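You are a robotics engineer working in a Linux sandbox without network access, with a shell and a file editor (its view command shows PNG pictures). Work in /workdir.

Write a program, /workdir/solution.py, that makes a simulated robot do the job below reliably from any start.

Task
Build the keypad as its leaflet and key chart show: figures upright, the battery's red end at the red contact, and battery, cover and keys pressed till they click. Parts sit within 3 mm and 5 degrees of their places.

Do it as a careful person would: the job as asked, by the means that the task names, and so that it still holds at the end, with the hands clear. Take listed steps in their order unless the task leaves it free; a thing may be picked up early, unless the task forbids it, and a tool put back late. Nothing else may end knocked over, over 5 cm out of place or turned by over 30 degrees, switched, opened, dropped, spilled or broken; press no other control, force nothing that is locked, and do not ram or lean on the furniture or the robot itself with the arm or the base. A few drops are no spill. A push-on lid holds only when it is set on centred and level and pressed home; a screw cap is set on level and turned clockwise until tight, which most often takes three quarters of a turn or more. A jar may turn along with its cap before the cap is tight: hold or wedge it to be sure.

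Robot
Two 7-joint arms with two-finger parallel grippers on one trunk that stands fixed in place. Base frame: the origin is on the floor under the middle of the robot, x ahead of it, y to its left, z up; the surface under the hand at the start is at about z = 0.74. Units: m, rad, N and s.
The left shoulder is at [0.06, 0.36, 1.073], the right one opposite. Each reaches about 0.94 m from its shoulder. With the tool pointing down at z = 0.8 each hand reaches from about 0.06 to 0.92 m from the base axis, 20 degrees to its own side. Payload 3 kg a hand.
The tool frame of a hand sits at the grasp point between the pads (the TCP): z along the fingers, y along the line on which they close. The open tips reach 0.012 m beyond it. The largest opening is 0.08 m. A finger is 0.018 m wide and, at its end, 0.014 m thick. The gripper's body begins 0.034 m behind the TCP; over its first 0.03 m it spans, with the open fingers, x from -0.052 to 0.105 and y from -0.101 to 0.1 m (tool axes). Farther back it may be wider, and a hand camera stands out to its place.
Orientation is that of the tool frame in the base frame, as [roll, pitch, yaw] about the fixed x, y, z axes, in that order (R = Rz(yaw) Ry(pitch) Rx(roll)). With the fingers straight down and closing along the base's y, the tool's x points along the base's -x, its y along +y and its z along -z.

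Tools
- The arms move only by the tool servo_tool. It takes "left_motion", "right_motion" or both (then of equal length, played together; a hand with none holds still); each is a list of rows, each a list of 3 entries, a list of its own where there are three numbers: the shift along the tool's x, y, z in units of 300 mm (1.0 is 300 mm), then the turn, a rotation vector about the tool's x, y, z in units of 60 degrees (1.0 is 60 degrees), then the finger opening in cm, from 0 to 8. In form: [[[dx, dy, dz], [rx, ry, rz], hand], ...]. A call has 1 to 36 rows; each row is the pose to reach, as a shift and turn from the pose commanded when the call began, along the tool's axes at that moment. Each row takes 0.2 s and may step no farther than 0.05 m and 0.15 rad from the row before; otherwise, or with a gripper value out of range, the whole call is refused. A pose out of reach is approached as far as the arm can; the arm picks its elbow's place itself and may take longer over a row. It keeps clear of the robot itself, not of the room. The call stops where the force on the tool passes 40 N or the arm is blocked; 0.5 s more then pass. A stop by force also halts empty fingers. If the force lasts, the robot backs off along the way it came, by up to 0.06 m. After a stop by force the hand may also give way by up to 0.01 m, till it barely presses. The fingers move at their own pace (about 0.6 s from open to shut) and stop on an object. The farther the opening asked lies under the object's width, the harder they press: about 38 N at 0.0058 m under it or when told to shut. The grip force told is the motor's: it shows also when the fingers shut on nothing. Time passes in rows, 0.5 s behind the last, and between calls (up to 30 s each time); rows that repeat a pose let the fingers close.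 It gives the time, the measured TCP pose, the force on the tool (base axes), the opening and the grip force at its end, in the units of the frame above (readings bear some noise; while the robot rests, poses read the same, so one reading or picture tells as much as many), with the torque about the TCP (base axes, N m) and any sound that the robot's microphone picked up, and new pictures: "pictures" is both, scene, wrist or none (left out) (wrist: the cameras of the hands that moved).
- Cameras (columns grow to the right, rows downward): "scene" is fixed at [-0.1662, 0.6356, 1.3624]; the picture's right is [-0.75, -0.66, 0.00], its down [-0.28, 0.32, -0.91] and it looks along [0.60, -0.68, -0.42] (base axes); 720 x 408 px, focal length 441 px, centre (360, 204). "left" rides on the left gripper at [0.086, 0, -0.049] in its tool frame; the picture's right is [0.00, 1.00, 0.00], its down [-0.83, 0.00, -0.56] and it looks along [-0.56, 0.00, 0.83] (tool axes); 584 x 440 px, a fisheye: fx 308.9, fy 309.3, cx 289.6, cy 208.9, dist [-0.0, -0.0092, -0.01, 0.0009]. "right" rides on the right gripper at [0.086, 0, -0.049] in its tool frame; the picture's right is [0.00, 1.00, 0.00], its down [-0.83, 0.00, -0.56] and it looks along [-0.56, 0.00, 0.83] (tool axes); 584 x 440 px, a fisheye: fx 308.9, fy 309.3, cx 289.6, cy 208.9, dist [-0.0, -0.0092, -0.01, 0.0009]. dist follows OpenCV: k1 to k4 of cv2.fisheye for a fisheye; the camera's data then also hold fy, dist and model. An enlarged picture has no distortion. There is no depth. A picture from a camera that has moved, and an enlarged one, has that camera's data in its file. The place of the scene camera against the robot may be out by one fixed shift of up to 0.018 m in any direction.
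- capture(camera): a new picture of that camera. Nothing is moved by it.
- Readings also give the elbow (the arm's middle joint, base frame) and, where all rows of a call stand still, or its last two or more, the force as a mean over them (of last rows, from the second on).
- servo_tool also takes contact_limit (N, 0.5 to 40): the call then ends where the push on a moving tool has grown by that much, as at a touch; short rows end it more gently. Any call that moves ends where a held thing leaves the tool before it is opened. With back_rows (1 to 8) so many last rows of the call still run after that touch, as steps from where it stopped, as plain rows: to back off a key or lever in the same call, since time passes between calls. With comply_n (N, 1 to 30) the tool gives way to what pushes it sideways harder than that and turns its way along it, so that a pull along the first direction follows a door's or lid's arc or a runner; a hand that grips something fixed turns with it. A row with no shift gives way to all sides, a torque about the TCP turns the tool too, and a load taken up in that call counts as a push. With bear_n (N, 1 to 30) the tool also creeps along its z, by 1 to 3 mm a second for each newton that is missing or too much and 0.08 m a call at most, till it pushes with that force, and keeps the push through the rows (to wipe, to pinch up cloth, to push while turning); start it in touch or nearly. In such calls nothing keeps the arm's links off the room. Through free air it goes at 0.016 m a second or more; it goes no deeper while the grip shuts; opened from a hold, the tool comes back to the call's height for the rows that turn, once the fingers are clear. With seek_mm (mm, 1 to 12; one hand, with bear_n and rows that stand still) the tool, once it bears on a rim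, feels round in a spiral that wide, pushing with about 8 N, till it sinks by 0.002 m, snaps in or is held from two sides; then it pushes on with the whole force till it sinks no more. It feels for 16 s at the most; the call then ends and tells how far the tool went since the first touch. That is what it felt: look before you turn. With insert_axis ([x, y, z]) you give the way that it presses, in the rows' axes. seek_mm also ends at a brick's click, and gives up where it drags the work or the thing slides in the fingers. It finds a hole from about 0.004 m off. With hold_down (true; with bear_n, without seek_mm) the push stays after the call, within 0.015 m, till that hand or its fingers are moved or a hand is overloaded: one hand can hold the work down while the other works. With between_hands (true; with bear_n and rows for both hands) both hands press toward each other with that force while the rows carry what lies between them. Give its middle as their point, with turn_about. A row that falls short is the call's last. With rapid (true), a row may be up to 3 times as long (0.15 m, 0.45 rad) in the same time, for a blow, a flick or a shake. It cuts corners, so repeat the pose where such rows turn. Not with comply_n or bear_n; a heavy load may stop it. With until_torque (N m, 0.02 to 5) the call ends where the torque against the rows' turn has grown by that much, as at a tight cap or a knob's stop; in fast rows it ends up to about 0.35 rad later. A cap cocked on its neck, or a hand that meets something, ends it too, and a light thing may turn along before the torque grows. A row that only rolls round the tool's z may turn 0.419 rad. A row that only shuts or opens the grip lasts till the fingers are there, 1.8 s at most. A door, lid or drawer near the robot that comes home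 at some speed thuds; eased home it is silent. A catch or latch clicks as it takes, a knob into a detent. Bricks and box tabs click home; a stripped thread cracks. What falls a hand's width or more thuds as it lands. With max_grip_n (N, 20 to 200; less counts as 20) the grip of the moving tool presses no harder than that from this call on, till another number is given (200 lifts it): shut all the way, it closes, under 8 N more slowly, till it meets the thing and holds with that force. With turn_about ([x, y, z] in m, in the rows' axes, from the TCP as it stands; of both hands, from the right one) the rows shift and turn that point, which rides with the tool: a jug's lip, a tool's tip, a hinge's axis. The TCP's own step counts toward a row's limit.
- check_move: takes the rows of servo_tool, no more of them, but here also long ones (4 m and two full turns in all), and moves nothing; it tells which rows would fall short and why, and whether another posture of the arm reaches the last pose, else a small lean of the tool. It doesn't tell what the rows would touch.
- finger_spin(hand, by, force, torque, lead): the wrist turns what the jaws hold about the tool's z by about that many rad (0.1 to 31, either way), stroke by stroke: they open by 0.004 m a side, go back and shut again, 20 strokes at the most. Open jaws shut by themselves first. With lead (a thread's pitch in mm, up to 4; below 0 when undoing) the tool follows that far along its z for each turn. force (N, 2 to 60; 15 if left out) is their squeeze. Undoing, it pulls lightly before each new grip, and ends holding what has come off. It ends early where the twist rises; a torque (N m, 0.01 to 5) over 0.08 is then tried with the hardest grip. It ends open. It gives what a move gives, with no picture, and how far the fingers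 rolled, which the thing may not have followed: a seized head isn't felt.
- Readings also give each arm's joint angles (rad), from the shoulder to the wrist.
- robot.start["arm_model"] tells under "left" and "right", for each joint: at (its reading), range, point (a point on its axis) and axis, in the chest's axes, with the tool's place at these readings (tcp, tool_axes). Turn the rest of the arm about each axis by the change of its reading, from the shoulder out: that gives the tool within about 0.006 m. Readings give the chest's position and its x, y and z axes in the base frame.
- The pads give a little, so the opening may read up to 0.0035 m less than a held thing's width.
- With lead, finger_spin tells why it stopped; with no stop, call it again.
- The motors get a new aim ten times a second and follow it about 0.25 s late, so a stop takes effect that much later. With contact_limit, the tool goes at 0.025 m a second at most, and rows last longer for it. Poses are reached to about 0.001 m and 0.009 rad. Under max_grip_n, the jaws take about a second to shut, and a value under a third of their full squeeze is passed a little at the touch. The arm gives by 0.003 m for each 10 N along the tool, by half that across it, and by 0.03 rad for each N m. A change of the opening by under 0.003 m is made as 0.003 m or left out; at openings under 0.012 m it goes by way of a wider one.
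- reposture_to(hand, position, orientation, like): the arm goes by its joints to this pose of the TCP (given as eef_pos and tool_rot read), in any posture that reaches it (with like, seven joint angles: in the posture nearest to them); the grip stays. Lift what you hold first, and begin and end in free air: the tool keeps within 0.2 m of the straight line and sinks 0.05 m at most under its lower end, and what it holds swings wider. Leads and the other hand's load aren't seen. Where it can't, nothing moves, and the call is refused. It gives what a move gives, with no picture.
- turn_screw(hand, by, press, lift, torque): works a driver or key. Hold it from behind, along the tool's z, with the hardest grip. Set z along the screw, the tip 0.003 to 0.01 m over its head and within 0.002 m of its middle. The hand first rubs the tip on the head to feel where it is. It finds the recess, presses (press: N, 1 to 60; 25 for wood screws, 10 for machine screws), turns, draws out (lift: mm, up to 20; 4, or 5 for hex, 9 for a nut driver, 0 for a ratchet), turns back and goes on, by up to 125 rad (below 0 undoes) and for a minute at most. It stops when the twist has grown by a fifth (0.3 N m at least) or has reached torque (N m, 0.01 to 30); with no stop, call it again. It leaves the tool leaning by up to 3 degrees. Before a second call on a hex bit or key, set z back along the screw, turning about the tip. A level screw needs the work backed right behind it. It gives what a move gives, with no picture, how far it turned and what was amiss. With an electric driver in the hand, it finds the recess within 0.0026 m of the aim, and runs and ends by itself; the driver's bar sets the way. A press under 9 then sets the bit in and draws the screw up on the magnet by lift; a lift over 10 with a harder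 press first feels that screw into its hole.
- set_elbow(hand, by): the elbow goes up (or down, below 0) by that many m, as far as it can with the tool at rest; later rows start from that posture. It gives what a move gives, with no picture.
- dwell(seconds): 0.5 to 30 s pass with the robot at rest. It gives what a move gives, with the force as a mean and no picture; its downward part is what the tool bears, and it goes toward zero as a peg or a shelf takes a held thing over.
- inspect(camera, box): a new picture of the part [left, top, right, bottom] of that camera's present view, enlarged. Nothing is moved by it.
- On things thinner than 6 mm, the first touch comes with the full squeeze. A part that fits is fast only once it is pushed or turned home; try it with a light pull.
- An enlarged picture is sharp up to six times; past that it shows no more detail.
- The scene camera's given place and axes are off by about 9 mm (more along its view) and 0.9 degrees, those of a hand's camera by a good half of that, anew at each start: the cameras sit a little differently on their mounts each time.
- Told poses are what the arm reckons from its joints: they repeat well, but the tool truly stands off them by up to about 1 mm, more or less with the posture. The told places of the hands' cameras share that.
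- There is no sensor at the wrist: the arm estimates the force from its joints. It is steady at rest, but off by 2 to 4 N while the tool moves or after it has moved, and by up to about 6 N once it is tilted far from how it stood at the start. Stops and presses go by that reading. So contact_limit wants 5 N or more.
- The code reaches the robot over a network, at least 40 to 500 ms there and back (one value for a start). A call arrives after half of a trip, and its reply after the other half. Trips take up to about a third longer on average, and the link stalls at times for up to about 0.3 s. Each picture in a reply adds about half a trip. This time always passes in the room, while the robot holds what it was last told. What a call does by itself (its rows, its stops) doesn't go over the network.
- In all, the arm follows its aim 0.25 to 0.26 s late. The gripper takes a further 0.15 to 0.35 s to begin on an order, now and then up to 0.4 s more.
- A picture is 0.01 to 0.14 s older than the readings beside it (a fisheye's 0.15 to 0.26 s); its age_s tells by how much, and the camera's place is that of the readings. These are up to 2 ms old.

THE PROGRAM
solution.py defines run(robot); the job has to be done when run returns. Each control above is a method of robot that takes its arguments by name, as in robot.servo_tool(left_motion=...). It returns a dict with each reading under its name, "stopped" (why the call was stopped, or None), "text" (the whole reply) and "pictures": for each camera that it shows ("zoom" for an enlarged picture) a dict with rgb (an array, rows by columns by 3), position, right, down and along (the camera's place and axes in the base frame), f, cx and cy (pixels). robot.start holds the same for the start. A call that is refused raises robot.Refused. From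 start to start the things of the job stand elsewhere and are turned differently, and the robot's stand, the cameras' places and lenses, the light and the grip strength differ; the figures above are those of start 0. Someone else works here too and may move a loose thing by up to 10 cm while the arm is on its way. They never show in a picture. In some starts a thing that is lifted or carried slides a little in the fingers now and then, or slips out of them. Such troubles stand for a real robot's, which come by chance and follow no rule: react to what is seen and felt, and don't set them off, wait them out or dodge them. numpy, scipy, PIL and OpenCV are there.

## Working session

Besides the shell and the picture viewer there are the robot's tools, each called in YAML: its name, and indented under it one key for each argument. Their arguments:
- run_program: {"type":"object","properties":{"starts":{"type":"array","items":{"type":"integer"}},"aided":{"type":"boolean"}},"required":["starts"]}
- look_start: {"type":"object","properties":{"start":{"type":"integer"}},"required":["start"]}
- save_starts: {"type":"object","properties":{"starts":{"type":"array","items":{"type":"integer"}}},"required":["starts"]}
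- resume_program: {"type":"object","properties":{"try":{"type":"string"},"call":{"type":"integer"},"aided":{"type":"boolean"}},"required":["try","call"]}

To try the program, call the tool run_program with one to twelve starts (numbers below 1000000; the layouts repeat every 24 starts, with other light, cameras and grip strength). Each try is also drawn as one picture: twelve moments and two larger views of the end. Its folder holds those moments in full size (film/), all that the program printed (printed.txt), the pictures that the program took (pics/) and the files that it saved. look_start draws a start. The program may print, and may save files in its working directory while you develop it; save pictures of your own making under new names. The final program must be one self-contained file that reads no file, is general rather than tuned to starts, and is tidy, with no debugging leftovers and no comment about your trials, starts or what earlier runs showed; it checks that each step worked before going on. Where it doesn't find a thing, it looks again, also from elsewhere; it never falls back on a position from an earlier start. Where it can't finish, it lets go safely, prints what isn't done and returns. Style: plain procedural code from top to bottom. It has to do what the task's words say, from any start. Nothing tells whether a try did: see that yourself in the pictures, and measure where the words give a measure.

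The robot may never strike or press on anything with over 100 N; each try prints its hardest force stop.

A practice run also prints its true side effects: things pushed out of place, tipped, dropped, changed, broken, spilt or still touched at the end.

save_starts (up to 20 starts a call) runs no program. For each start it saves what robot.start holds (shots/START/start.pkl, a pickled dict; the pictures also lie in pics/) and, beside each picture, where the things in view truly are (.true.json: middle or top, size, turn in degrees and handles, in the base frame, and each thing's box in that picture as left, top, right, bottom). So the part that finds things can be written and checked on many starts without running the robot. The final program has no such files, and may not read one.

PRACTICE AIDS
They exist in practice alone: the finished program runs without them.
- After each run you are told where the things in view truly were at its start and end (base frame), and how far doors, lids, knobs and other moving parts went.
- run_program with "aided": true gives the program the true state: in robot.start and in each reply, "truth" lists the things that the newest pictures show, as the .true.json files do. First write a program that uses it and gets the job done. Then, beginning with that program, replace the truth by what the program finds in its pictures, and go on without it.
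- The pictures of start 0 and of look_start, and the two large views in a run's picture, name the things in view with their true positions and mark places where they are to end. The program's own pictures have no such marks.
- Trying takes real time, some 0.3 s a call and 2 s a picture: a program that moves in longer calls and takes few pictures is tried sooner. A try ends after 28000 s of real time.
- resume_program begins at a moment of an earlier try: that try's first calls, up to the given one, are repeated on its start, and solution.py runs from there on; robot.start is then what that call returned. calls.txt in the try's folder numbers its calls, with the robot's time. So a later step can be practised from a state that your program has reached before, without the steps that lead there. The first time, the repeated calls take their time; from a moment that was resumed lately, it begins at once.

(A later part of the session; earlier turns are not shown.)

run_program:
  starts: [73,72,75,66,90,92]
  aided: true

```text
start 73: the program ran to its end; ended at 1051 s after 639 calls; force stops 0; side effects: none; picture: runs/039_start73/film.png
truly, at the start (base frame, m): circuit board middle [0.866, 0.325, 0.77], turned -90.0 degrees; battery cell middle [0.767, 0.449, 0.756], turned -76.0 degrees; keypad cover middle [0.868, -0.058, 0.76], turned -179.0 degrees; seven key cap middle [0.723, 0.271, 0.756], turned -19.0 degrees; eight key cap middle [0.622, 0.151, 0.756], turned 57.0 degrees; nine key cap middle [0.665, 0.221, 0.756], turned 6.0 degrees; four key cap middle [0.631, -0.107, 0.756], turned -102.0 degrees; five key cap middle [0.673, 0.263, 0.756], turned 75.0 degrees; six key cap middle [0.787, 0.066, 0.756], turned -58.0 degrees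; one key cap middle [0.663, 0.156, 0.756], turned -104.0 degrees; two key cap middle [0.623, 0.284, 0.756], turned -117.0 degrees; three key cap middle [0.921, 0.207, 0.756], turned -83.0 degrees; zero key cap middle [0.681, 0.069, 0.756], turned 177.0 degrees; clear key cap middle [0.616, 0.373, 0.756], turned 75.0 degrees; total key cap middle [0.635, 0.497, 0.75], turned -47.0 degrees; peg middle [0.67, -0.22, 0.746], turned 5.0 degrees
truly, at the end (base frame, m): circuit board middle [0.792, 0.154, 0.771], turned -90.0 degrees; battery cell middle [0.803, 0.154, 0.771], turned -90.0 degrees; keypad cover middle [0.79, 0.155, 0.79], turned -90.0 degrees; seven key cap middle [0.814, 0.182, 0.798], turned -89.0 degrees; eight key cap middle [0.814, 0.155, 0.798], turned -90.0 degrees; nine key cap middle [0.815, 0.128, 0.798], turned -90.0 degrees; four key cap middle [0.783, 0.182, 0.798], turned -90.0 degrees; five key cap middle [0.783, 0.155, 0.798], turned -90.0 degrees; six key cap middle [0.784, 0.128, 0.798], turned -89.0 degrees; one key cap middle [0.752, 0.182, 0.798], turned -90.0 degrees; two key cap middle [0.752, 0.155, 0.798], turned -89.0 degrees; three key cap middle [0.753, 0.128, 0.798], turned -90.0 degrees; zero key cap middle [0.721, 0.182, 0.798], turned -91.0 degrees; clear key cap middle [0.721, 0.155, 0.798], turned -90.0 degrees; total key cap middle [0.721, 0.128, 0.799], turned -90.0 degrees; blue scrap tray middle [0.68, -0.46, 0.751], turned -90.0 degrees
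[  48    125s]   !! the views of the cover do not agree sc [0.76, 0.84, 0.78, 0.81, 0.82, 0.82, 0.77, 0.78, 0.78, 0.8, 0.9, 0.86] v17
[ 370    664s]  !! the fingers did not shut on 5 sc [] v89
The keypad is built.
built 16 real 953 views 137 {'servo': (495, 717), 'inspe': (137, 131), 'set_e': (7, 6)} swivel 56 cpu 89

start 72: the program ran to its end; ended at 1212 s after 659 calls; force stops 0; side effects: none; picture: runs/039_start72/film.png
truly, at the start (base frame, m): circuit board middle [0.816, 0.225, 0.77], turned -90.0 degrees; battery cell middle [0.665, 0.139, 0.756], turned 154.0 degrees; keypad cover middle [0.815, -0.115, 0.76], turned -90.0 degrees; seven key cap middle [0.849, 0.35, 0.756], turned 116.0 degrees; eight key cap middle [0.62, -0.178, 0.756], turned 171.0 degrees; nine key cap middle [0.6, -0.06, 0.756], turned 82.0 degrees; four key cap middle [0.597, 0.061, 0.756], turned 129.0 degrees; five key cap middle [0.688, 0.22, 0.756], turned 128.0 degrees; six key cap middle [0.743, -0.193, 0.756], turned 86.0 degrees; one key cap middle [0.861, 0.062, 0.756], turned -58.0 degrees; two key cap middle [0.757, 0.137, 0.756], turned -140.0 degrees; three key cap middle [0.699, -0.079, 0.756], turned 115.0 degrees; zero key cap middle [0.588, -0.231, 0.756], turned 11.0 degrees; clear key cap middle [0.837, 0.31, 0.756], turned 145.0 degrees; total key cap middle [0.596, 0.205, 0.756], turned -62.0 degrees; peg middle [0.62, -0.32, 0.746], turned 5.0 degrees
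truly, at the end (base frame, m): circuit board middle [0.742, 0.054, 0.771], turned -90.0 degrees; battery cell middle [0.753, 0.054, 0.771], turned -90.0 degrees; keypad cover middle [0.741, 0.055, 0.79], turned -90.0 degrees; seven key cap middle [0.765, 0.082, 0.798], turned -89.0 degrees; eight key cap middle [0.765, 0.055, 0.798], turned -90.0 degrees; nine key cap middle [0.765, 0.028, 0.798], turned -90.0 degrees; four key cap middle [0.734, 0.082, 0.798], turned -90.0 degrees; five key cap middle [0.734, 0.055, 0.798], turned -91.0 degrees; six key cap middle [0.734, 0.028, 0.798], turned -90.0 degrees; one key cap middle [0.703, 0.082, 0.798], turned -89.0 degrees; two key cap middle [0.703, 0.055, 0.798], turned -90.0 degrees; three key cap middle [0.703, 0.028, 0.798], turned -90.0 degrees; zero key cap middle [0.672, 0.082, 0.798], turned -90.0 degrees; clear key cap middle [0.672, 0.055, 0.798], turned -90.0 degrees; total key cap middle [0.672, 0.028, 0.798], turned -90.0 degrees; peg middle [0.62, 0.42, 0.746], turned -6.0 degrees
[ 104    244s]   !! board is not to be seen in the hand sc [0.27, 0.4] v38
[ 104    244s]     SLID board [ 1.48  0.13 12.09] tilt 5 open 53.4 seen [0. 0. 0.]
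[ 148    347s]     SLID board [-0.21  0.17  8.78] tilt 4 open 53.4 seen [ 1.67 -0.59  4.72]
[ 154    354s]     SLID board [1.33 0.59 4.69] tilt 0 open 53.4 seen [1.72 0.09 4.72]
[ 257    560s]   !! 7 does not lie as it did sc [0.02, 0.02] v67
[ 516    972s]  !! 3 slipped out of the left hand sc [] v112
The keypad is built.
built 16 real 1048 views 140 {'servo': (506, 782), 'inspe': (140, 136), 'set_e': (13, 11)} swivel 39 cpu 106

start 75: the program ran to its end; ended at 1231 s after 731 calls; force stops 0; side effects: none; picture: runs/039_start75/film.png
truly, at the start (base frame, m): circuit board middle [0.816, 0.225, 0.77], turned -90.0 degrees; battery cell middle [0.826, 0.355, 0.756], turned 35.0 degrees; keypad cover middle [0.815, -0.115, 0.76], turned -90.0 degrees; seven key cap middle [0.583, 0.165, 0.756], turned -8.0 degrees; eight key cap middle [0.826, -0.035, 0.756], turned 123.0 degrees; nine key cap middle [0.753, -0.221, 0.756], turned 68.0 degrees; four key cap middle [0.583, -0.214, 0.756], turned 21.0 degrees; five key cap middle [0.73, 0.331, 0.756], turned 178.0 degrees; six key cap middle [0.671, -0.067, 0.756], turned -135.0 degrees; one key cap middle [0.682, 0.289, 0.756], turned 79.0 degrees; two key cap middle [0.588, 0.122, 0.756], turned 49.0 degrees; three key cap middle [0.584, 0.059, 0.756], turned 104.0 degrees; zero key cap middle [0.616, -0.097, 0.756], turned -163.0 degrees; clear key cap middle [0.82, 0.302, 0.756], turned -105.0 degrees; total key cap middle [0.866, 0.101, 0.756], turned -165.0 degrees; peg middle [0.62, -0.32, 0.746], turned 5.0 degrees
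truly, at the end (base frame, m): circuit board middle [0.742, 0.054, 0.771], turned -90.0 degrees; battery cell middle [0.753, 0.054, 0.77], turned -90.0 degrees; keypad cover middle [0.74, 0.055, 0.79], turned -90.0 degrees; seven key cap middle [0.764, 0.082, 0.798], turned -89.0 degrees; eight key cap middle [0.764, 0.055, 0.798], turned -90.0 degrees; nine key cap middle [0.764, 0.028, 0.798], turned -91.0 degrees; four key cap middle [0.734, 0.082, 0.799], turned -90.0 degrees; five key cap middle [0.734, 0.055, 0.799], turned -90.0 degrees; six key cap middle [0.733, 0.028, 0.798], turned -91.0 degrees; one key cap middle [0.702, 0.082, 0.798], turned -89.0 degrees; two key cap middle [0.702, 0.055, 0.799], turned -91.0 degrees; three key cap middle [0.703, 0.028, 0.799], turned -90.0 degrees; zero key cap middle [0.671, 0.082, 0.798], turned -90.0 degrees; clear key cap middle [0.671, 0.055, 0.798], turned -90.0 degrees; total key cap middle [0.671, 0.028, 0.798], turned -90.0 degrees; peg middle [0.62, 0.42, 0.746], turned -6.0 degrees
[ 161    314s]   !! = slipped out of the left hand sc [] v44
[ 378    685s]  !! 9 slipped out of the left hand sc [] v84
[ 496    883s]  !! 6 slipped out of the left hand sc [] v108
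The keypad is built.
built 16 real 1105 views 153 {'servo': (569, 843), 'inspe': (153, 144), 'set_e': (9, 8)} swivel 61 cpu 101

start 66: the program ran to its end; ended at 1359 s after 759 calls; force stops 0; side effects: none; picture: runs/039_start66/film.png
truly, at the start (base frame, m): circuit board middle [0.816, 0.225, 0.77], turned -90.0 degrees; battery cell middle [0.866, 0.1, 0.756], turned -1.0 degrees; keypad cover middle [0.848, -0.157, 0.76], turned 5.0 degrees; seven key cap middle [0.787, 0.138, 0.756], turned 97.0 degrees; eight key cap middle [0.783, -0.039, 0.756], turned -65.0 degrees; nine key cap middle [0.683, -0.023, 0.756], turned 86.0 degrees; four key cap middle [0.709, -0.156, 0.756], turned -22.0 degrees; five key cap middle [0.913, 0.301, 0.756], turned 69.0 degrees; six key cap middle [0.575, -0.084, 0.756], turned -39.0 degrees; one key cap middle [0.599, 0.196, 0.756], turned -84.0 degrees; two key cap middle [0.595, 0.037, 0.756], turned -148.0 degrees; three key cap middle [0.877, 0.056, 0.756], turned 131.0 degrees; zero key cap middle [0.623, -0.052, 0.756], turned 162.0 degrees; clear key cap middle [0.625, 0.091, 0.756], turned 63.0 degrees; total key cap middle [0.704, 0.359, 0.756], turned -129.0 degrees; peg middle [0.62, 0.42, 0.746], turned -6.0 degrees
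truly, at the end (base frame, m): circuit board middle [0.742, 0.054, 0.771], turned -90.0 degrees; battery cell middle [0.753, 0.054, 0.77], turned -90.0 degrees; keypad cover middle [0.74, 0.055, 0.79], turned -90.0 degrees; seven key cap middle [0.764, 0.082, 0.798], turned -90.0 degrees; eight key cap middle [0.764, 0.055, 0.798], turned -90.0 degrees; nine key cap middle [0.764, 0.028, 0.798], turned -90.0 degrees; four key cap middle [0.733, 0.082, 0.798], turned -87.0 degrees; five key cap middle [0.733, 0.055, 0.798], turned -90.0 degrees; six key cap middle [0.733, 0.028, 0.798], turned -90.0 degrees; one key cap middle [0.702, 0.082, 0.798], turned -89.0 degrees; two key cap middle [0.702, 0.055, 0.798], turned -88.0 degrees; three key cap middle [0.702, 0.028, 0.798], turned -91.0 degrees; zero key cap middle [0.671, 0.082, 0.798], turned -90.0 degrees; clear key cap middle [0.671, 0.055, 0.798], turned -90.0 degrees; total key cap middle [0.671, 0.028, 0.798], turned -91.0 degrees; peg middle [0.62, 0.42, 0.746], turned -6.0 degrees
[  93    202s]  !! board slipped out of the left hand sc [] v35
[ 296    615s]  !! 7 slipped out of the left hand sc [] v69
[ 403    816s]   !! 9 does not lie as it did sc [0.85] v91
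[ 440    902s]  !! 9 has slid too far in the fingers sc [] v103
[ 580   1124s]     SLID 6 [-0.23 -2.55 -0.11] tilt 1 open 18.9 seen [-0.09 -0.5  -0.35]
[ 684   1263s]     SLID 0 [-1.69  1.8  -1.11] tilt 0 open 18.9 seen [-0.12  0.34 -0.23]
The keypad is built.
built 16 real 1239 views 163 {'servo': (580, 938), 'inspe': (163, 160), 'set_e': (16, 13)} swivel 75 cpu 115

start 90: the program ran to its end; ended at 924 s after 543 calls; force stops 0; side effects: none; picture: runs/039_start90/film.png
truly, at the start (base frame, m): circuit board middle [0.816, 0.225, 0.77], turned -90.0 degrees; battery cell middle [0.866, 0.1, 0.756], turned -1.0 degrees; keypad cover middle [0.848, -0.157, 0.76], turned 5.0 degrees; seven key cap middle [0.787, 0.138, 0.756], turned 97.0 degrees; eight key cap middle [0.783, -0.039, 0.756], turned -65.0 degrees; nine key cap middle [0.683, -0.023, 0.756], turned 86.0 degrees; four key cap middle [0.709, -0.156, 0.756], turned -22.0 degrees; five key cap middle [0.913, 0.301, 0.756], turned 69.0 degrees; six key cap middle [0.575, -0.084, 0.756], turned -39.0 degrees; one key cap middle [0.599, 0.196, 0.756], turned -84.0 degrees; two key cap middle [0.595, 0.037, 0.756], turned -148.0 degrees; three key cap middle [0.877, 0.056, 0.756], turned 131.0 degrees; zero key cap middle [0.623, -0.052, 0.756], turned 162.0 degrees; clear key cap middle [0.625, 0.091, 0.756], turned 63.0 degrees; total key cap middle [0.704, 0.359, 0.756], turned -129.0 degrees; peg middle [0.62, -0.32, 0.746], turned 5.0 degrees
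truly, at the end (base frame, m): circuit board middle [0.742, 0.054, 0.771], turned -90.0 degrees; battery cell middle [0.753, 0.054, 0.77], turned -90.0 degrees; keypad cover middle [0.74, 0.055, 0.79], turned -90.0 degrees; seven key cap middle [0.764, 0.082, 0.798], turned -90.0 degrees; eight key cap middle [0.764, 0.055, 0.798], turned -90.0 degrees; nine key cap middle [0.764, 0.028, 0.798], turned -90.0 degrees; four key cap middle [0.733, 0.082, 0.799], turned -90.0 degrees; five key cap middle [0.733, 0.055, 0.798], turned -90.0 degrees; six key cap middle [0.733, 0.027, 0.799], turned -90.0 degrees; one key cap middle [0.702, 0.082, 0.798], turned -90.0 degrees; two key cap middle [0.702, 0.055, 0.798], turned -90.0 degrees; three key cap middle [0.703, 0.027, 0.799], turned -90.0 degrees; zero key cap middle [0.671, 0.082, 0.798], turned -90.0 degrees; clear key cap middle [0.671, 0.055, 0.798], turned -90.0 degrees; total key cap middle [0.671, 0.028, 0.798], turned -89.0 degrees; peg middle [0.62, 0.42, 0.746], turned -6.0 degrees
The keypad is built.
built 16 real 858 views 103 {'servo': (433, 669), 'inspe': (103, 105), 'set_e': (7, 7)} swivel 82 cpu 66

start 92: the program ran to its end; ended at 1224 s after 682 calls; force stops 0; side effects: none; picture: runs/039_start92/film.png
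truly, at the start (base frame, m): circuit board middle [0.816, 0.025, 0.77], turned -90.0 degrees; battery cell middle [0.865, -0.086, 0.756], turned -115.0 degrees; keypad cover middle [0.793, -0.361, 0.76], turned 0.0 degrees; seven key cap middle [0.752, -0.062, 0.756], turned 110.0 degrees; eight key cap middle [0.635, -0.039, 0.756], turned 67.0 degrees; nine key cap middle [0.693, -0.037, 0.756], turned -176.0 degrees; four key cap middle [0.682, -0.249, 0.756], turned -94.0 degrees; five key cap middle [0.86, 0.098, 0.756], turned 164.0 degrees; six key cap middle [0.845, -0.239, 0.756], turned -22.0 degrees; one key cap middle [0.59, 0.199, 0.749], turned -163.0 degrees; two key cap middle [0.644, -0.227, 0.756], turned 2.0 degrees; three key cap middle [0.623, -0.38, 0.756], turned 73.0 degrees; zero key cap middle [0.66, -0.33, 0.756], turned -87.0 degrees; clear key cap middle [0.596, 0.069, 0.756], turned 63.0 degrees; total key cap middle [0.811, 0.16, 0.756], turned -141.0 degrees; peg middle [0.62, 0.22, 0.746], turned -6.0 degrees
truly, at the end (base frame, m): circuit board middle [0.742, -0.144, 0.771], turned -90.0 degrees; battery cell middle [0.753, -0.144, 0.771], turned -90.0 degrees; keypad cover middle [0.74, -0.145, 0.79], turned -90.0 degrees; seven key cap middle [0.764, -0.118, 0.798], turned -90.0 degrees; eight key cap middle [0.764, -0.145, 0.798], turned -90.0 degrees; nine key cap middle [0.764, -0.172, 0.798], turned -89.0 degrees; four key cap middle [0.733, -0.118, 0.798], turned -91.0 degrees; five key cap middle [0.733, -0.145, 0.798], turned -91.0 degrees; six key cap middle [0.733, -0.172, 0.798], turned -91.0 degrees; one key cap middle [0.702, -0.118, 0.798], turned -90.0 degrees; two key cap middle [0.702, -0.145, 0.798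], turned -90.0 degrees; three key cap middle [0.703, -0.172, 0.799], turned -90.0 degrees; zero key cap middle [0.671, -0.118, 0.798], turned -92.0 degrees; clear key cap middle [0.671, -0.145, 0.798], turned -90.0 degrees; total key cap middle [0.671, -0.172, 0.798], turned -90.0 degrees; peg middle [0.62, -0.52, 0.746], turned 5.0 degrees
[ 165    367s]     SLID battery [-0.84  0.38  2.5 ] tilt 76 open 12.6 seen [ 0.22 -0.42  0.55]
[ 199    442s]    !! = does not lie as it did sc [0.05, 0.06] v50
[ 270    599s]     SLID cover [0.91 0.62 2.3 ] tilt 1 open 61.4 seen [ 0.7  -0.07  0.17]
The keypad is built.
built 16 real 1097 views 135 {'servo': (536, 826), 'inspe': (135, 130), 'set_e': (11, 10)} swivel 75 cpu 116
```

```bash
cd /workdir; head -70 runs/039_start73/log.txt | cut -c1-230; cat dev/t35.py
```

```text
[   2      5s] take_stock (board)
[  20     46s]  calibrate (left, board)
[  32     79s]  calibrate (right, cover)
[  48    125s]   !! the views of the cover do not agree sc [0.76, 0.84, 0.78, 0.81, 0.82, 0.82, 0.77, 0.78, 0.78, 0.8, 0.9, 0.86] v17
Looking again: the views of the cover do not agree.
[  51    133s] take_stock (board)
[  70    172s]  calibrate (right, cover)
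[  86    215s]  = locate_big (cover) None <[867.8 -58.9 747.8] [ -0.   0. -89.]>sc [0.69, 0.8, 0.79, 0.77, 0.9, 0.82] v31err [-0.2 -0.9 -1.2] [-0.2  0.2 -0.1] tilt 0
[  89    224s]  = locate_big (case) None <[789.4 154.7 749.6] [-0.  0. -0.]>sc [0.95] v32err [-0.6 -0.3  0.6] [-0.1  0.  -0. ] tilt 0
[  91    227s]  = locate_big (board) None <[866.1 324.7 758.5] [-0.  0.  0.]>sc [0.83] v33err [ 0.1 -0.3 -0.5] [-0.2  0.   0. ] tilt 0
[  95    236s]  = examine_battery ([772.  434.  754.8]) <[767.1 448.9 756. ] [-1. -0. 14.]> sc [0.8] v35 err [ 0.1 -0.1  0. ] [-0.7 -0.2 -0.2] tilt 0
[  97    240s]  = examine_key ([724.  270.  755.2]) (7, <[723.  270.6 756.7] [ 0. -0. 71.]>) sc [0.99, 1.0] v36 err [ 0.  -0.4  0.7] [ 0.2 -0.2 -0.3] tilt 0
[  99    244s]  = examine_key ([ 630.  -110.   755.2]) (4, <[ 631.1 -107.   756.5] [  0.  -0. -12.]>) sc [0.94, 0.94] v37 err [0.1 0.  0.5] [ 0.1 -0.3 -0. ] tilt 0
[ 101    247s]  = examine_key ([682.   68.  755.2]) (0, <[680.8  68.8 756.1] [  0.  -0. -93.]>) sc [0.96, 0.96] v38 err [-0.2 -0.2  0.1] [ 0.2 -0.2 -0.3] tilt 0
[ 103    249s]  = examine_key ([664.  156.  755.2]) (1, <[663.  155.9 756.3] [  0.  -0. -14.]>) sc [0.98, 0.98] v39 err [ 0.  -0.1  0.3] [ 0.3 -0.2 -0.2] tilt 0
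[ 105    252s]  = examine_key ([788.   64.  755.2]) (6, <[786.9  65.7 756.2] [ 0. -0. 32.]>) sc [0.99, 1.0] v40 err [-0.1 -0.3  0.2] [ 0.2 -0.4  0.1] tilt 0
[ 107    255s]  = examine_key ([622.  284.  755.2]) (2, <[622.9 283.8 756.6] [  0.  -0. -27.]>) sc [0.99, 0.99] v41 err [-0.1 -0.2  0.6] [ 0.3 -0.1  0.1] tilt 0
[ 109    258s]  = examine_key ([666.  220.  755.2]) (9, <[664.9 221.1 756.2] [-0. -0. 96.]>) sc [0.93, 0.93] v42 err [-0.1  0.1  0.2] [ 0.2 -0.3 -0.2] tilt 0
[ 111    260s]  = examine_key ([672.  264.  755.2]) (5, <[672.7 262.9 756.2] [ -0.  -0. 164.]>) sc [0.98, 0.98] v43 err [-0.3 -0.1  0.2] [ 0.3 -0.2 -0.6] tilt 0
[ 113    263s]  = examine_key ([622.  150.  755.2]) (8, <[621.9 151.  756.2] [ -0.  -1. 147.]>) sc [0.99, 0.99] v44 err [-0.1 -0.   0.2] [ 0.4 -0.2  0.2] tilt 0
[ 115    267s]  = examine_key ([922.  206.  755.2]) (3, <[921.  206.7 756.5] [ 0. -1.  7.]>) sc [0.99, 1.0] v45 err [ 0.  -0.3  0.5] [ 0.1 -0.6  0.2] tilt 0
[ 123    288s]  = examine_key ([636.  498.  755.2]) (=, <[635.2 496.9 750.1] [-89.  12. -12.]>) sc [0.51, 0.6, 0.84, 0.67] v48 err [ 0.2 -0.1  0.1] [-89.9 -22.2 -45.8] tilt 90
[ 125    297s]  = examine_key ([616.  372.  755.2]) (C, <[616.  372.9 755.8] [ -1.  -1. 164.]>) sc [0.96, 0.97] v49 err [ 0.  -0.1 -0.2] [ 0.7 -0.6 -0.6] tilt 0
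[ 125    297s] pick (board, {hand: left, grip: <[54.9  0.  29.1] [-176.   -0.  -39.]>, width: 53.80, opening: 63.80, cost: 0.61})
[ 127    302s]  = look_again (left, board) None <[866.1 324.8 758.7] [-0.  0.  0.]>sc [0.7, 0.7] v50err [ 0.1 -0.2 -0.3] [-0.   0.2  0.1] tilt 0
[ 133    311s] place (left, 53.80)
[ 136    318s]  = watch (right, left, <[55.   0.1 29.1] [175.  -0.  39.]>) 1.90 [-0.49  1.1  52.05 -0.52 -0.18 -0.46]sc [0.74, 0.47, 0.83] v51err [ 0.8 -0.4 -3. ] [-0.4 -0.1 -0.8] tilt 0
[ 144    327s]  = watch (right, left, <[55.   0.1 29.1] [175.  -0.  39.]>) 1.12 [-0.7  -0.86 13.29  0.46 -0.18 -0.01]sc [0.43, 0.83, 0.88] v52err [ 0.5 -0.1 -3. ] [ 0.1 -0.  -0.3] tilt 0
[ 148    330s]  = watch (right, left, <[55.   0.1 29.1] [175.  -0.  39.]>) 0.50 [-0.1  -0.4  14.4   0.27  0.19 -0.06]sc [0.77, 0.88] v53err [-0.1  0.3 -2.9] [-0.1  0.4 -0.3] tilt 0
[ 155    346s] = look_at_seat (board, left) None [-0.42 -0.41 -0.54 -0.12  0.07 -0.08]sc [0.89, 0.77] v54err [-0.3 -0.7 -0.4] [-0.1  0.1 -0.1] tilt 0
[ 155    346s] pick (battery, {hand: left, grip: <[ 0.  -1.4 10. ] [-118. -118.  -18.]>, width: 14.00, opening: 24.00, cost: 0.60})
[ 157    352s]  = look_again (left, battery) None <[766.9 449.2 756.1] [-0. -0. 14.]>sc [0.89] v55err [-0.1  0.2  0.1] [-0.3 -0.1  0.2] tilt 0
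[ 165    363s] place (left, 14.00)
[ 167    367s]  = watch (left, left, <[-0.1 -1.6 10.1] [-118. -118.  -18.]>) 0.21 [ 0.2  -0.03 49.73  0.04 -0.17  0.02]sc [0.87, 0.63, 0.64] v56err [-0.1 -0.5 -0.3] [-0.2 -0.   0. ] tilt 1
[ 172    372s]  = watch (left, left, <[-0.1 -1.6 10.1] [-118. -118.  -18.]>) 0.86 [ 0.34  0.78 13.6  -0.57 -0.18 -0.03]sc [0.94, 0.61, 0.61] v57err [-0.3  0.4 -0.6] [-0.5  0.  -0. ] tilt 1
[ 176    375s]  = watch (left, left, <[-0.1 -1.6 10.1] [-118. -118.  -18.]>) 0.60 [-0.   -0.59 13.06  0.28  0.01  0.02]sc [0.87, 0.66, 0.66] v58err [-0.7  0.1 -0.2] [ 0.3 -0.  -0. ] tilt 2
[ 177    378s]    * servo_tool  ['heard: snap'] {'left': ([802.7, 152.7, 780.7], 12.8)}
[ 180    382s] = look_at_seat (battery, left) None clicked
[ 180    382s] set_aside (3)
[ 180    382s]  pick (3, {hand: left, grip: <[-2.  -0.  10.6] [ -0. 151.   0.]>, width: 25.90, opening: 33.90, cost: 1.92})
[ 183    395s]   = look_again (left, 3) None <[921.  206.6 756.2] [ 0. -1.  8.]>sc [0.96] v59err [-0.  -0.4  0.2] [ 0.2 -0.5  0.6] tilt 0
[ 188    402s]     ~ servo_tool left swivel -56 [ 0.17  1.47 -0.    0.62  0.13  0.57 -0.23] [920. 207. 767.] dt 1
[ 192    406s]  put_down (left, <[650.2   3.  767.8] [ 39. 147. -10.]>, 33.90)
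[ 198    420s]   = examine_key ([651.8   1.7 756.2]) (3, <[651.    2.4 756.2] [ 0. -0. -5.]>) sc [1.0, 1.0] v60 err [0.  0.4 0.2] [ 0.1 -0.2  0.1] tilt 0
[ 198    420s] pick (cover, {hand: right, grip: <[-53.5 -29.5  27.3] [-108.  108.   33.]>, width: 39.20, opening: 46.20, cost: 3.29})
[ 202    431s]  = look_again (right, cover) None <[866.9 -58.  747.3] [ -0.   0. -89.]>sc [0.72] v61err [-1.1 -0.  -1.7] [-0.1  0.3 -0. ] tilt 0
[ 208    440s] place (right, 39.20)
[ 211    448s]  = watch (left, right, <[-53.3 -29.4  27.2] [-108.  108.   33.]>) 3.49 [-2.89  0.84 34.77 -0.1   0.09  0.36]sc [0.95, 0.85] v62err [-0.8  0.2  0.2] [ 0.1 -0.3  0.5] tilt 0
[ 219    456s]  = watch (left, right, <[-53.3 -29.4  27.2] [-108.  108.   33.]>) 1.84 [ 1.3   0.99 11.66 -0.06 -0.49 -0.12]sc [0.95, 0.94] v63err [-0.2  0.2  1.6] [ 0.2 -0.6 -0.1] tilt 1
[ 223    459s]  = watch (left, right, <[-53.3 -29.4  27.2] [-108.  108.   33.]>) 1.06 [ 0.07  0.83 10.47  0.35 -0.13 -0.14]sc [0.95, 0.95] v64err [-0.4 -0.   1.1] [ 0.5 -0.2 -0.1] tilt 1
[ 225    460s]  = watch (left, right, <[-53.3 -29.4  27.2] [-108.  108.   33.]>) 0.99 [-0.2   0.55 10.14 -0.13 -0.14  0.24]sc [0.94, 0.95] v65err [-0.6  0.7  0.6] [ 0.  -0.2  0.3] tilt 0
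[ 229    466s]  = watch (left, right, <[-53.3 -29.4  27.2] [-108.  108.   33.]>) 1.58 [ 1.26 -0.61 35.22 -0.02 -0.85  0.11]sc [0.97, 0.87] v66err [0.3 0.3 1.8] [ 0.2 -0.7  0.1] tilt 1
[ 234    470s]  = watch (left, right, <[-53.3 -29.4  27.2] [-108.  108.   33.]>) 0.54 [-0.11 -0.24  7.99  0.35 -0.32 -0.16]sc [0.98, 0.95] v67err [-0.3  0.1 -0.3] [ 0.2 -0.  -0.2] tilt 0
[ 237    474s]    ~ crowded way left 1 20
[ 240    483s] = look_at_seat (cover, right) None [-0.1  -1.22 -0.7   0.21 -0.28 -0.15]sc [0.73] v68err [-0.3 -0.9 -1. ] [ 0.  -0.  -0.2] tilt 0
[ 240    483s] press (cover, (-7, 0, 20), 28)
[ 244    498s]    * servo_tool 12 (left hand): the force on the tool changed by as much as  ['heard: snap'] {'left': ([783.4, 153.8, 811.3], 0.0)}
[ 247    502s]  = look_at_seat (cover, left) None [-0.11 -0.42 -0.33  0.33 -0.47  0.07]sc [0.74] v69err [-0.3 -0.1  0.4] [ 0.2 -0.2 -0. ] tilt 0
[ 247    502s] pick (7, {hand: left, grip: <[ 0.1 -0.  14.3] [  -0. -180.    0.]>, width: 20.00, opening: 30.00, cost: 0.00})
[ 249    506s]  = look_again (left, 7) None <[722.9 270.5 756.8] [ 0. -0. 71.]>sc [1.0] v70err [-0.1 -0.5  0.8] [ 0.4 -0.2 -0.4] tilt 0
[ 257    517s] place (left, 20.00)
[ 259    520s]  = watch (left, left, <[ 0.5  0.4 13.3] [  -0. -179.   -0.]>) 0.49 [-0.29  0.38 23.07 -0.12  1.3   0.07]sc [0.9, 0.83] v71err [-0.6  0.5 -0. ] [0.  1.2 0.1] tilt 0
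[ 267    527s]  = watch (left, left, <[ 0.5  0.4 13.3] [  -0. -179.   -0.]>) 0.74 [ 0.01  0.68 13.03 -0.21 -2.21  0.36]sc [0.95, 0.83] v72err [-0.6 -0.2 -0.3] [-0.1 -2.2  0.4] tilt 1
[ 271    530s]  = watch (left, left, <[ 0.5  0.4 13.3] [  -0. -179.   -0.]>) 0.57 [-0.18  0.39 13.14  0.09  0.26 -0.64]sc [0.96, 0.85] v73err [-0.4  0.4 -0.2] [0.2 0.2 0.4] tilt 1
[ 275    535s] = look_at_seat (7, left) None [ 0.06  0.17  1.25 -0.04 -0.35  0.37]sc [0.82, 0.96] v74err [-0.4  0.2 -0.3] [ 0.  -0.3 -0.6] tilt 0
[ 275    535s] press (7, (0, 0, 7.40), 20)
[ 277    539s]    * servo_tool 9 (left hand): the force on the tool changed by as much as w ['heard: snap'] {'left': ([813.7, 181.4, 817.5], 0.0)}
[ 278    540s]  = look_at_seat (7, left) None clicked
[ 278    540s] pick (8, {hand: left, grip: <[ 0.  -0.1 14.3] [-127. -127.   -0.]>, width: 18.00, opening: 25.00, cost: 0.62})
[ 280    544s]  = look_again (left, 8) None <[622.2 150.4 756.7] [ -0.  -1. 147.]>sc [1.0] v75err [ 0.2 -0.6  0.7] [ 0.5 -0.4  0.2] tilt 0
# replay calibrations
exec(open('/workdir/dev/lib.py').read())
np.set_printoptions(precision=2, suppress=True, linewidth=200)
link.update(chest=np.array([0, 0, 1073.]), calibrated=[])
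_adj = adjust_mount; LAST = {}
def adjust_mount(hand, name, first, views, traced, tips, scale):
    r = _adj(hand, name, first, views, traced, tips, scale)
    LAST['m'] = np.array([np.median(abs(pulls(v, where[name], e)[0])) for v, e in zip(views, traced)]); LAST['mount'] = mount[hand]
    LAST['tips'] = np.array([np.median(abs(pulls(v, v['tool'], e)[0])) for v, e in zip(views, tips)])
    return r
for r in sys.argv[1:]:
  for run in sorted(glob.glob(f'/workdir/runs/{r}*')):
    D = load(run + '/views.pkl')
    for hand, name, n in (('left', 'board', 8), ('right', 'cover', 13)):
        vs = iter(D['views'][n:n + 5]); where.clear(); where.update(D['views'][n]['where']); tool = lambda h: np.eye(4)
        look_from = lambda *a, **k: None; zoom = lambda *a: next(vs); m0 = mount[hand]
        try: calibrate(hand, name); ok = 'ok '
        except Trouble as e: ok = 'BAD'
        print(run[-12:], hand, ok, LAST['m'], LAST['tips'], offset(np.eye(4), inv(m0) @ LAST['mount']) * [1, 1, 1, 57.3, 57.3, 57.3], where[name][:3, 3], flush=True)
```

```bash
cd /workdir; grep -n -A12 "place (.*" runs/039_start92/log.txt | sed -n 1,70p | cut -c1-230
```

```text
26:[ 112    256s] place (right, 53.80)
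27-[ 115    264s]  = watch (left, right, <[57.   0.4 22.4] [-180.   -0.    0.]>) 0.41 [-0.09  0.4  53.41 -0.03 -0.09 -0.  ]sc [0.74, 0.9] v39err [-0.  -0.7  0.5] [ 0.1 -0.2 -0. ] tilt 0
28-[ 123    273s]  = watch (left, right, <[57.   0.4 22.4] [-180.   -0.    0.]>) 0.62 [ 0.17  0.51 14.79  0.06  0.38  0.05]sc [0.8, 0.97] v40err [ 0.2 -0.4  1.5] [ 0.2  0.3 -0. ] tilt 1
29-[ 130    290s] = look_at_seat (board, right) None [-0.15  0.39 -0.7  -0.2   0.   -0.01]sc [0.95, 0.78] v41err [0.4 0.1 0.7] [-0.  -0.1  0. ] tilt 0
30-[ 130    290s] set_aside (battery)
31-[ 130    290s]  pick (battery, {hand: right, grip: <[-0.  -1.7 10.4] [-115. -115.  -23.]>, width: 44.35, opening: 52.35, cost: 1.76})
32-[ 133    304s]   = look_again (right, battery) None <[865.5 -86.8 757.2] [ -0.   0. -25.]>sc [0.8] v42err [ 0.5 -0.8  1.2] [-0.2  0.1  0.2] tilt 0
33-[ 137    311s]     ~ servo_tool right swivel -56 [ 0.03  1.4   0.6   0.83 -0.79  0.68 -2.93] [864. -87. 768.] dt 3
34-[ 138    312s]     ~ servo_tool right swivel -56 [ 0.03  1.41  0.6   0.83 -0.79  0.68 -2.94] [864. -88. 766.] dt 1
35-[ 139    313s]     ~ servo_tool right swivel -57 [ 0.04  1.41  0.61  0.81 -0.78  0.7  -2.96] [864. -87. 768.] dt 1
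36-[ 140    314s]     ~ servo_tool right swivel -56 [ 0.04  1.41  0.6   0.82 -0.79  0.68 -2.93] [864. -87. 768.] dt 1
37-[ 141    316s]     ~ servo_tool right swivel -56 [ 0.04  1.41  0.6   0.82 -0.79  0.68 -2.93] [865. -87. 768.] dt 3
38-[ 142    318s]  put_down (right, <[669.5  33.1 768.4] [ -41. -152.   -8.]>, 52.35)
--
43:[ 163    363s] place (right, 14.00)
44-[ 165    367s]  = watch (right, right, <[0.4 0.2 7.6] [ 127. -127.   -1.]>) 1.72 [ 1.46  0.61 50.24  0.77 -0.03  0.31]sc [0.78, 0.72] v45err [ 0.8 -1.1  1.9] [0.4 0.  0.3] tilt 76
45-[ 165    367s]     SLID battery [-0.84  0.38  2.5 ] tilt 76 open 12.6 seen [ 0.22 -0.42  0.55]
46-[ 171    373s]  = watch (right, right, <[0.4 0.2 7.6] [ 127. -127.   -1.]>) 0.67 [-0.4   0.35 13.78 -0.28  0.02  0.31]sc [0.86, 0.78] v46err [ 1.  -0.5  1.8] [-0.2 -0.   0.3] tilt 76
47-[ 175    377s]  = watch (right, right, <[0.4 0.2 7.6] [ 127. -127.   -1.]>) 0.56 [-0.51  0.08 13.9   0.01 -0.02  0.09]sc [0.85, 0.78] v47err [-0.1 -0.6  1.4] [0.  0.  0.1] tilt 76
48-[ 176    380s]    * servo_tool  ['heard: snap'] {'right': ([753.5, -145.1, 780.0], 12.6)}
49-[ 179    384s] = look_at_seat (battery, right) None clicked
50-[ 179    384s] set_aside (5)
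51-[ 179    384s]  pick (5, {hand: left, grip: <[ 0.  -2.6 10.7] [-106. -106.  -36.]>, width: 26.88, opening: 34.88, cost: 2.09})
52-[ 183    401s]   = look_again (left, 5) None <[860.   97.7 756.6] [   0.   -0. -106.]>sc [0.99] v48err [ 0.  -0.3  0.6] [ 0.1 -0.4  0.4] tilt 0
53-[ 190    412s]  put_down (left, <[670.2  35.3 768.8] [  37. -139.   13.]>, 34.88)
54-[ 197    431s]   = examine_key ([668.5  34.6 757.1]) (5, <[668.4  34.3 756.5] [-0. -0. 78.]>) sc [0.93, 0.93] v49 err [0.4 0.3 0.5] [ 0.2 -0.3  0.9] tilt 0
55-[ 197    431s] set_aside (=)
--
76:[ 259    582s] place (right, 62.20)
77-[ 261    590s]    * servo_tool 14 (left hand): the arm was blocked (arm near the other arm); the commanded pose is now the measured one [] {'left': ([632.8, 6.4, 1040.0], 79.9)}
78-[ 262    590s]  = watch (left, right, <[-7.3  0.4 23.8] [  -0. -180.   -0.]>) 0.78 [ 0.46  0.27 33.6   0.59  0.13  0.15]sc [0.49, 0.99, 0.33, 0.88] v66err [-1.5  1.3 -1. ] [0.8 0.2 0.1] tilt 1
79-[ 270    599s]  = watch (left, right, <[-7.3  0.4 23.8] [  -0. -180.   -0.]>) 1.61 [-0.66 -0.82 11.22 -0.61  0.85 -0.32]sc [0.99, 0.63, 0.86] v67err [ 0.2 -0.7  2.1] [-0.3  0.6 -0.2] tilt 1
80-[ 270    599s]     SLID cover [0.91 0.62 2.3 ] tilt 1 open 61.4 seen [ 0.7  -0.07  0.17]
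81-[ 272    600s]  = watch (left, right, <[-7.3  0.4 23.8] [  -0. -180.   -0.]>) 1.02 [ 0.17 -0.5   9.57 -0.21 -0.1  -0.29]sc [0.99, 0.84] v68err [-0.5 -0.2  1.5] [ 0.1 -0.3 -0.3] tilt 0
82-[ 274    602s]  = watch (left, right, <[-7.3  0.4 23.8] [  -0. -180.   -0.]>) 0.84 [-0.32  0.42 10.02  0.32  0.18  0.18]sc [0.99, 0.79, 0.8] v69err [-1.  -0.3  1.8] [ 0.6 -0.1  0.2] tilt 1
83-[ 280    613s] = look_at_seat (cover, right) None [ 1.21  0.46  1.46 -0.4  -0.05 -0.07]sc [0.76] v70err [ 0.5 -0.2  1.3] [-0.1 -0.3 -0.1] tilt 0
84-[ 280    613s] press (cover, (-7, 0, 20), 28)
85-[ 282    620s]    * servo_tool 12 (right hand): the force on the tool changed by as much as ['heard: snap'] {'right': ([733.7, -144.7, 812.4], 0.0)}
86-[ 285    624s]  = look_at_seat (cover, right) None [ 1.04  0.5   0.3  -0.5  -0.04 -0.09]sc [0.76] v71err [ 0.3 -0.2  1.1] [-0.2 -0.3 -0.1] tilt 0
87-[ 285    624s] pick (7, {hand: right, grip: <[ 0.  -0.  14.3] [-127.  127.    0.]>, width: 18.00, opening: 28.00, cost: 0.21})
88-[ 287    628s]  = look_again (right, 7) None <[752.3 -62.  757.6] [   0.    0. -160.]>sc [0.99] v72err [ 0.3 -0.   1.6] [ 0.1 -0.   0.4] tilt 0
89:[ 296    641s] place (right, 18.00)
90-[ 299    647s]  = watch (right, right, <[-0.6 -0.2 13.3] [ 127. -127.    0.]>) 1.01 [-0.8   0.55 23.02 -0.7  -0.22 -0.16]sc [0.78, 0.85] v73err [0.8 0.5 0.8] [-0.6 -0.4 -0.3] tilt 0
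91-[ 307    655s]  = watch (right, right, <[-0.6 -0.2 13.3] [ 127. -127.    0.]>) 0.75 [-0.28  0.66 13.23  1.43 -0.41  0.19]sc [0.91, 0.84] v74err [0.4 0.4 1.1] [ 1.6 -0.6  0.1] tilt 1
92-[ 309    656s]  = watch (right, right, <[-0.6 -0.2 13.3] [ 127. -127.    0.]>) 0.47 [-0.38 -0.2  12.96 -1.8  -0.1   0.18]sc [0.77, 0.85] v75err [ 0.3 -0.4  1. ] [-1.6 -0.3  0. ] tilt 1
93-[ 313    661s] = look_at_seat (7, right) None [-0.12  0.02  1.26  0.41 -0.03  0.46]sc [0.84, 0.94] v76err [ 0.5 -0.2  1.1] [ 0.5 -0.2  0.4] tilt 0
94-[ 313    661s] press (7, (0, 0, 7.40), 20)
95-[ 315    666s]    * servo_tool 9 (right hand): the force on the tool changed by as much as  ['heard: snap'] {'right': ([765.5, -118.5, 818.2], 0.0)}
96-[ 316    667s]  = look_at_seat (7, right) None clicked
97-[ 316    667s] pick (8, {hand: right, grip: <[-0.6  0.  15.5] [-180.   -0.  -13.]>, width: 20.00, opening: 30.00, cost: 0.17})
98-[ 318    673s]  = look_again (right, 8) None <[635.2 -38.9 757.6] [ -1.  -0. 158.]>sc [1.0] v77err [0.2 0.1 1.6] [ 0.1 -0.5  0.6] tilt 0
99:[ 324    682s] place (right, 20.00)
100-[ 327    690s]  = watch (right, right, <[-0.8 -0.1 15.8] [179.  -0.  13.]>) 0.69 [-0.07 -0.64 25.17 -0.28 -1.91  0.27]sc [0.94, 0.72] v78err [0.3 0.1 1.8] [-0.1 -1.9  0.2] tilt 1
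101-[ 335    698s]  = watch (right, right, <[-0.8 -0.1 15.8] [179.  -0.  13.]>) 0.55 [ 0.07 -0.5  12.67 -0.22  0.39 -0.26]sc [0.77, 0.67] v79err [ 0.9 -0.6  1.8] [-0.1  0.4 -0.2] tilt 2
102-[ 339    702s] = look_at_seat (8, right) None [ 0.39 -0.12  1.33 -0.06  0.21 -0.41]sc [0.65, 0.65, 0.96] v80err [ 1.  -0.4  0.7] [ 0.1  0.2 -0.5] tilt 0
103-[ 339    702s] press (8, (0, 0, 7.40), 20)
104-[ 341    707s]    * servo_tool 9 (right hand): the force on the tool changed by as much as  ['heard: snap'] {'right': ([764.8, -144.5, 818.4], 0.4)}
105-[ 342    708s]  = look_at_seat (8, right) None clicked
106-[ 342    708s] pick (9, {hand: right, grip: <[-0.1  0.  14.3] [-180.   -0.   -1.]>, width: 20.00, opening: 30.00, cost: 0.00})
107-[ 344    713s]  = look_again (right, 9) None <[693.7 -37.3 757.7] [  1.   0. -86.]>sc [1.0] v81err [ 0.7 -0.3  1.7] [ 0.6 -0.   0.5] tilt 0
108:[ 351    723s] place (right, 20.00)
109-[ 353    727s]  = watch (right, right, <[-0.6  0.2 13.3] [-180.   -0.   -1.]>) 0.09 [ 0.02  0.02 23.73  0.12 -1.41 -0.23]sc [0.68, 0.71] v82err [ 0.7 -0.1  1.5] [ 0.2 -1.5  0.1] tilt 0
110-[ 361    735s]  = watch (right, right, <[-0.6  0.2 13.3] [-180.   -0.   -1.]>) 1.03 [-1.01  0.1  13.65 -0.51  1.12 -0.07]sc [0.73, 0.71] v83err [ 1.  -0.1  1.7] [-0.4  1.1 -0.2] tilt 1
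111-[ 365    738s]  = watch (right, right, <[-0.6  0.2 13.3] [-180.   -0.   -1.]>) 0.35 [-0.13 -0.07 13.69  0.04 -1.02  0.85]sc [0.67, 0.72] v84err [ 0.6 -0.5  1.5] [ 0.1 -1.1  0.7] tilt 0
112-[ 369    743s] = look_at_seat (9, right) None [ 0.13  0.18  1.07 -0.02 -0.3   1.02]sc [0.71, 0.87] v85err [ 0.6 -0.4  0.2] [ 0.  -0.3 -0.2] tilt 0
113-[ 369    743s] press (9, (0, 0, 7.40), 20)
114-[ 371    748s]    * servo_tool 9 (right hand): the force on the tool changed by as much as  ['heard: snap'] {'right': ([764.6, -172.6, 818.3], 0.7)}
115-[ 372    749s]  = look_at_seat (9, right) None clicked
116-[ 372    749s] pick (4, {hand: right, grip: <[-0.7 -0.  15.5] [-180.    0.  -13.]>, width: 20.00, opening: 30.00, cost: 0.21})
117-[ 374    752s]  = look_again (right, 4) None <[ 682.6 -249.5  757.7] [ 0.  0. -4.]>sc [0.99] v86err [ 0.6 -0.5  1.7] [ 0.2  0.2 -0.2] tilt 0
```

```bash
cd /workdir; sed -i 's/calibrated=\[\])/calibrated=[], troubles=0, surveys=1)/' dev/t35.py; python3 dev/t35.py 039; cat dev/sv.py; python3 dev/sv2.py 039_start73:13 039_start73:14 039_start73:15 039_start73:16 039_start73:17 2>&1 | tail -3; cat dev/sv2.py
```

```text
/039_start66 left ok  [0.41 0.53 0.09 0.11 0.17] [0.05 0.05 0.06 0.06 0.08] [ 0.04 -0.01  0.   -0.   -0.02  0.02] [816.26 222.78 758.6 ]
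/039_start66 right ok  [0.26 0.14 0.1  0.12 0.11] [0.05 0.04 0.03 0.05 0.05] [ 0.  0. -0.  0. -0.  0.] [ 847.74 -157.69  749.47]
/039_start72 left ok  [0.09 0.1  0.15 0.12 0.14] [0.02 0.05 0.05 0.06 0.04] [-0.01  0.    0.    0.    0.   -0.  ] [815.48 225.06 758.48]
/039_start72 right ok  [0.1  0.09 0.1  0.08 0.17] [0.06 0.12 0.07 0.04 0.03] [-0.  0. -0. -0. -0.  0.] [ 815.04 -114.98  749.21]
/039_start73 left ok  [0.13 0.1  0.11 0.1  0.12] [0.04 0.05 0.07 0.04 0.05] [-0.01 -0.   -0.    0.    0.   -0.  ] [865.87 324.84 758.67]
/039_start73 right BAD [0.15 0.21 0.09 1.2  0.11] [0.04 0.05 0.05 0.06 0.02] [-0.75  0.3  -0.13  0.18  0.37 -0.15] [867.73 -59.13 747.52]
/039_start75 left ok  [0.11 0.11 0.15 0.18 0.1 ] [0.03 0.03 0.05 0.04 0.05] [ 0.   -0.01 -0.   -0.   -0.    0.  ] [815.66 224.17 758.74]
/039_start75 right ok  [0.09 0.15 0.12 0.12 0.18] [0.05 0.05 0.05 0.06 0.02] [ 0.01  0.    0.    0.   -0.    0.01] [ 814.29 -114.72  748.51]
/039_start90 left ok  [0.1  0.23 0.14 0.12 0.16] [0.04 0.04 0.04 0.06 0.04] [ 0.  0. -0. -0. -0.  0.] [816.03 224.37 758.58]
/039_start90 right ok  [0.12 0.11 0.15 0.15 0.15] [0.03 0.06 0.05 0.07 0.03] [ 0.    0.01  0.01  0.   -0.    0.  ] [ 847.59 -157.35  748.77]
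/039_start92 left ok  [0.12 0.09 0.12 0.08 0.12] [0.03 0.05 0.06 0.08 0.04] [ 0. -0.  0. -0. -0. -0.] [816.25  24.47 758.94]
/039_start92 right ok  [0.18 0.1  0.13 0.09 0.09] [0.05 0.09 0.03 0.05 0.05] [ 0.01  0.   -0.    0.   -0.    0.  ] [ 793.34 -361.69  750.22]
# show views with their fits: sv.py run v v v ...
exec(open('/workdir/dev/lib.py').read())
run = glob.glob(f'/workdir/runs/{sys.argv[1]}*')[0]
D = load(run + '/views.pkl'); ims = []
for n in map(int, sys.argv[2:]):
    v = D['views'][n]; img = v['rgb'].copy()
    for k, (names, pose, sc) in enumerate(v.get('fits', [])):
        overlay(v, SHAPES[kind(names[0])], pose, img, [(255,0,0),(0,0,255),(255,255,0),(255,0,255)][k % 4])
    img = np.ascontiguousarray(img[::-1, ::-1]); cv2.putText(img, str(n), (5, 20), 0, 0.6, (255,255,0), 2); ims.append(img)
montage(ims, min(3, len(ims)), '/workdir/dev/m.png', 1, rot=False)
# montage of views from several runs: sv2.py run:v run:v ...
exec(open('/workdir/dev/lib.py').read())
ims = []; cache = {}
for a in sys.argv[1:]:
    r, n = a.split(':'); n = int(n)
    if r not in cache:
        cache.clear(); cache[r] = load(glob.glob(f'/workdir/runs/{r}*')[0] + '/views.pkl')
    v = cache[r]['views'][n]; img = np.ascontiguousarray(v['rgb'][::-1, ::-1]); cv2.putText(img, a, (5, 20), 0, 0.6, (255,255,0), 2); ims.append(img)
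montage(ims, min(3, len(ims)), '/workdir/dev/m.png', 1, rot=False)
```

```bash
cd /workdir; python3 dev/sv.py 039_start73 13 14 15 16 17
```

```text
(no output)
```

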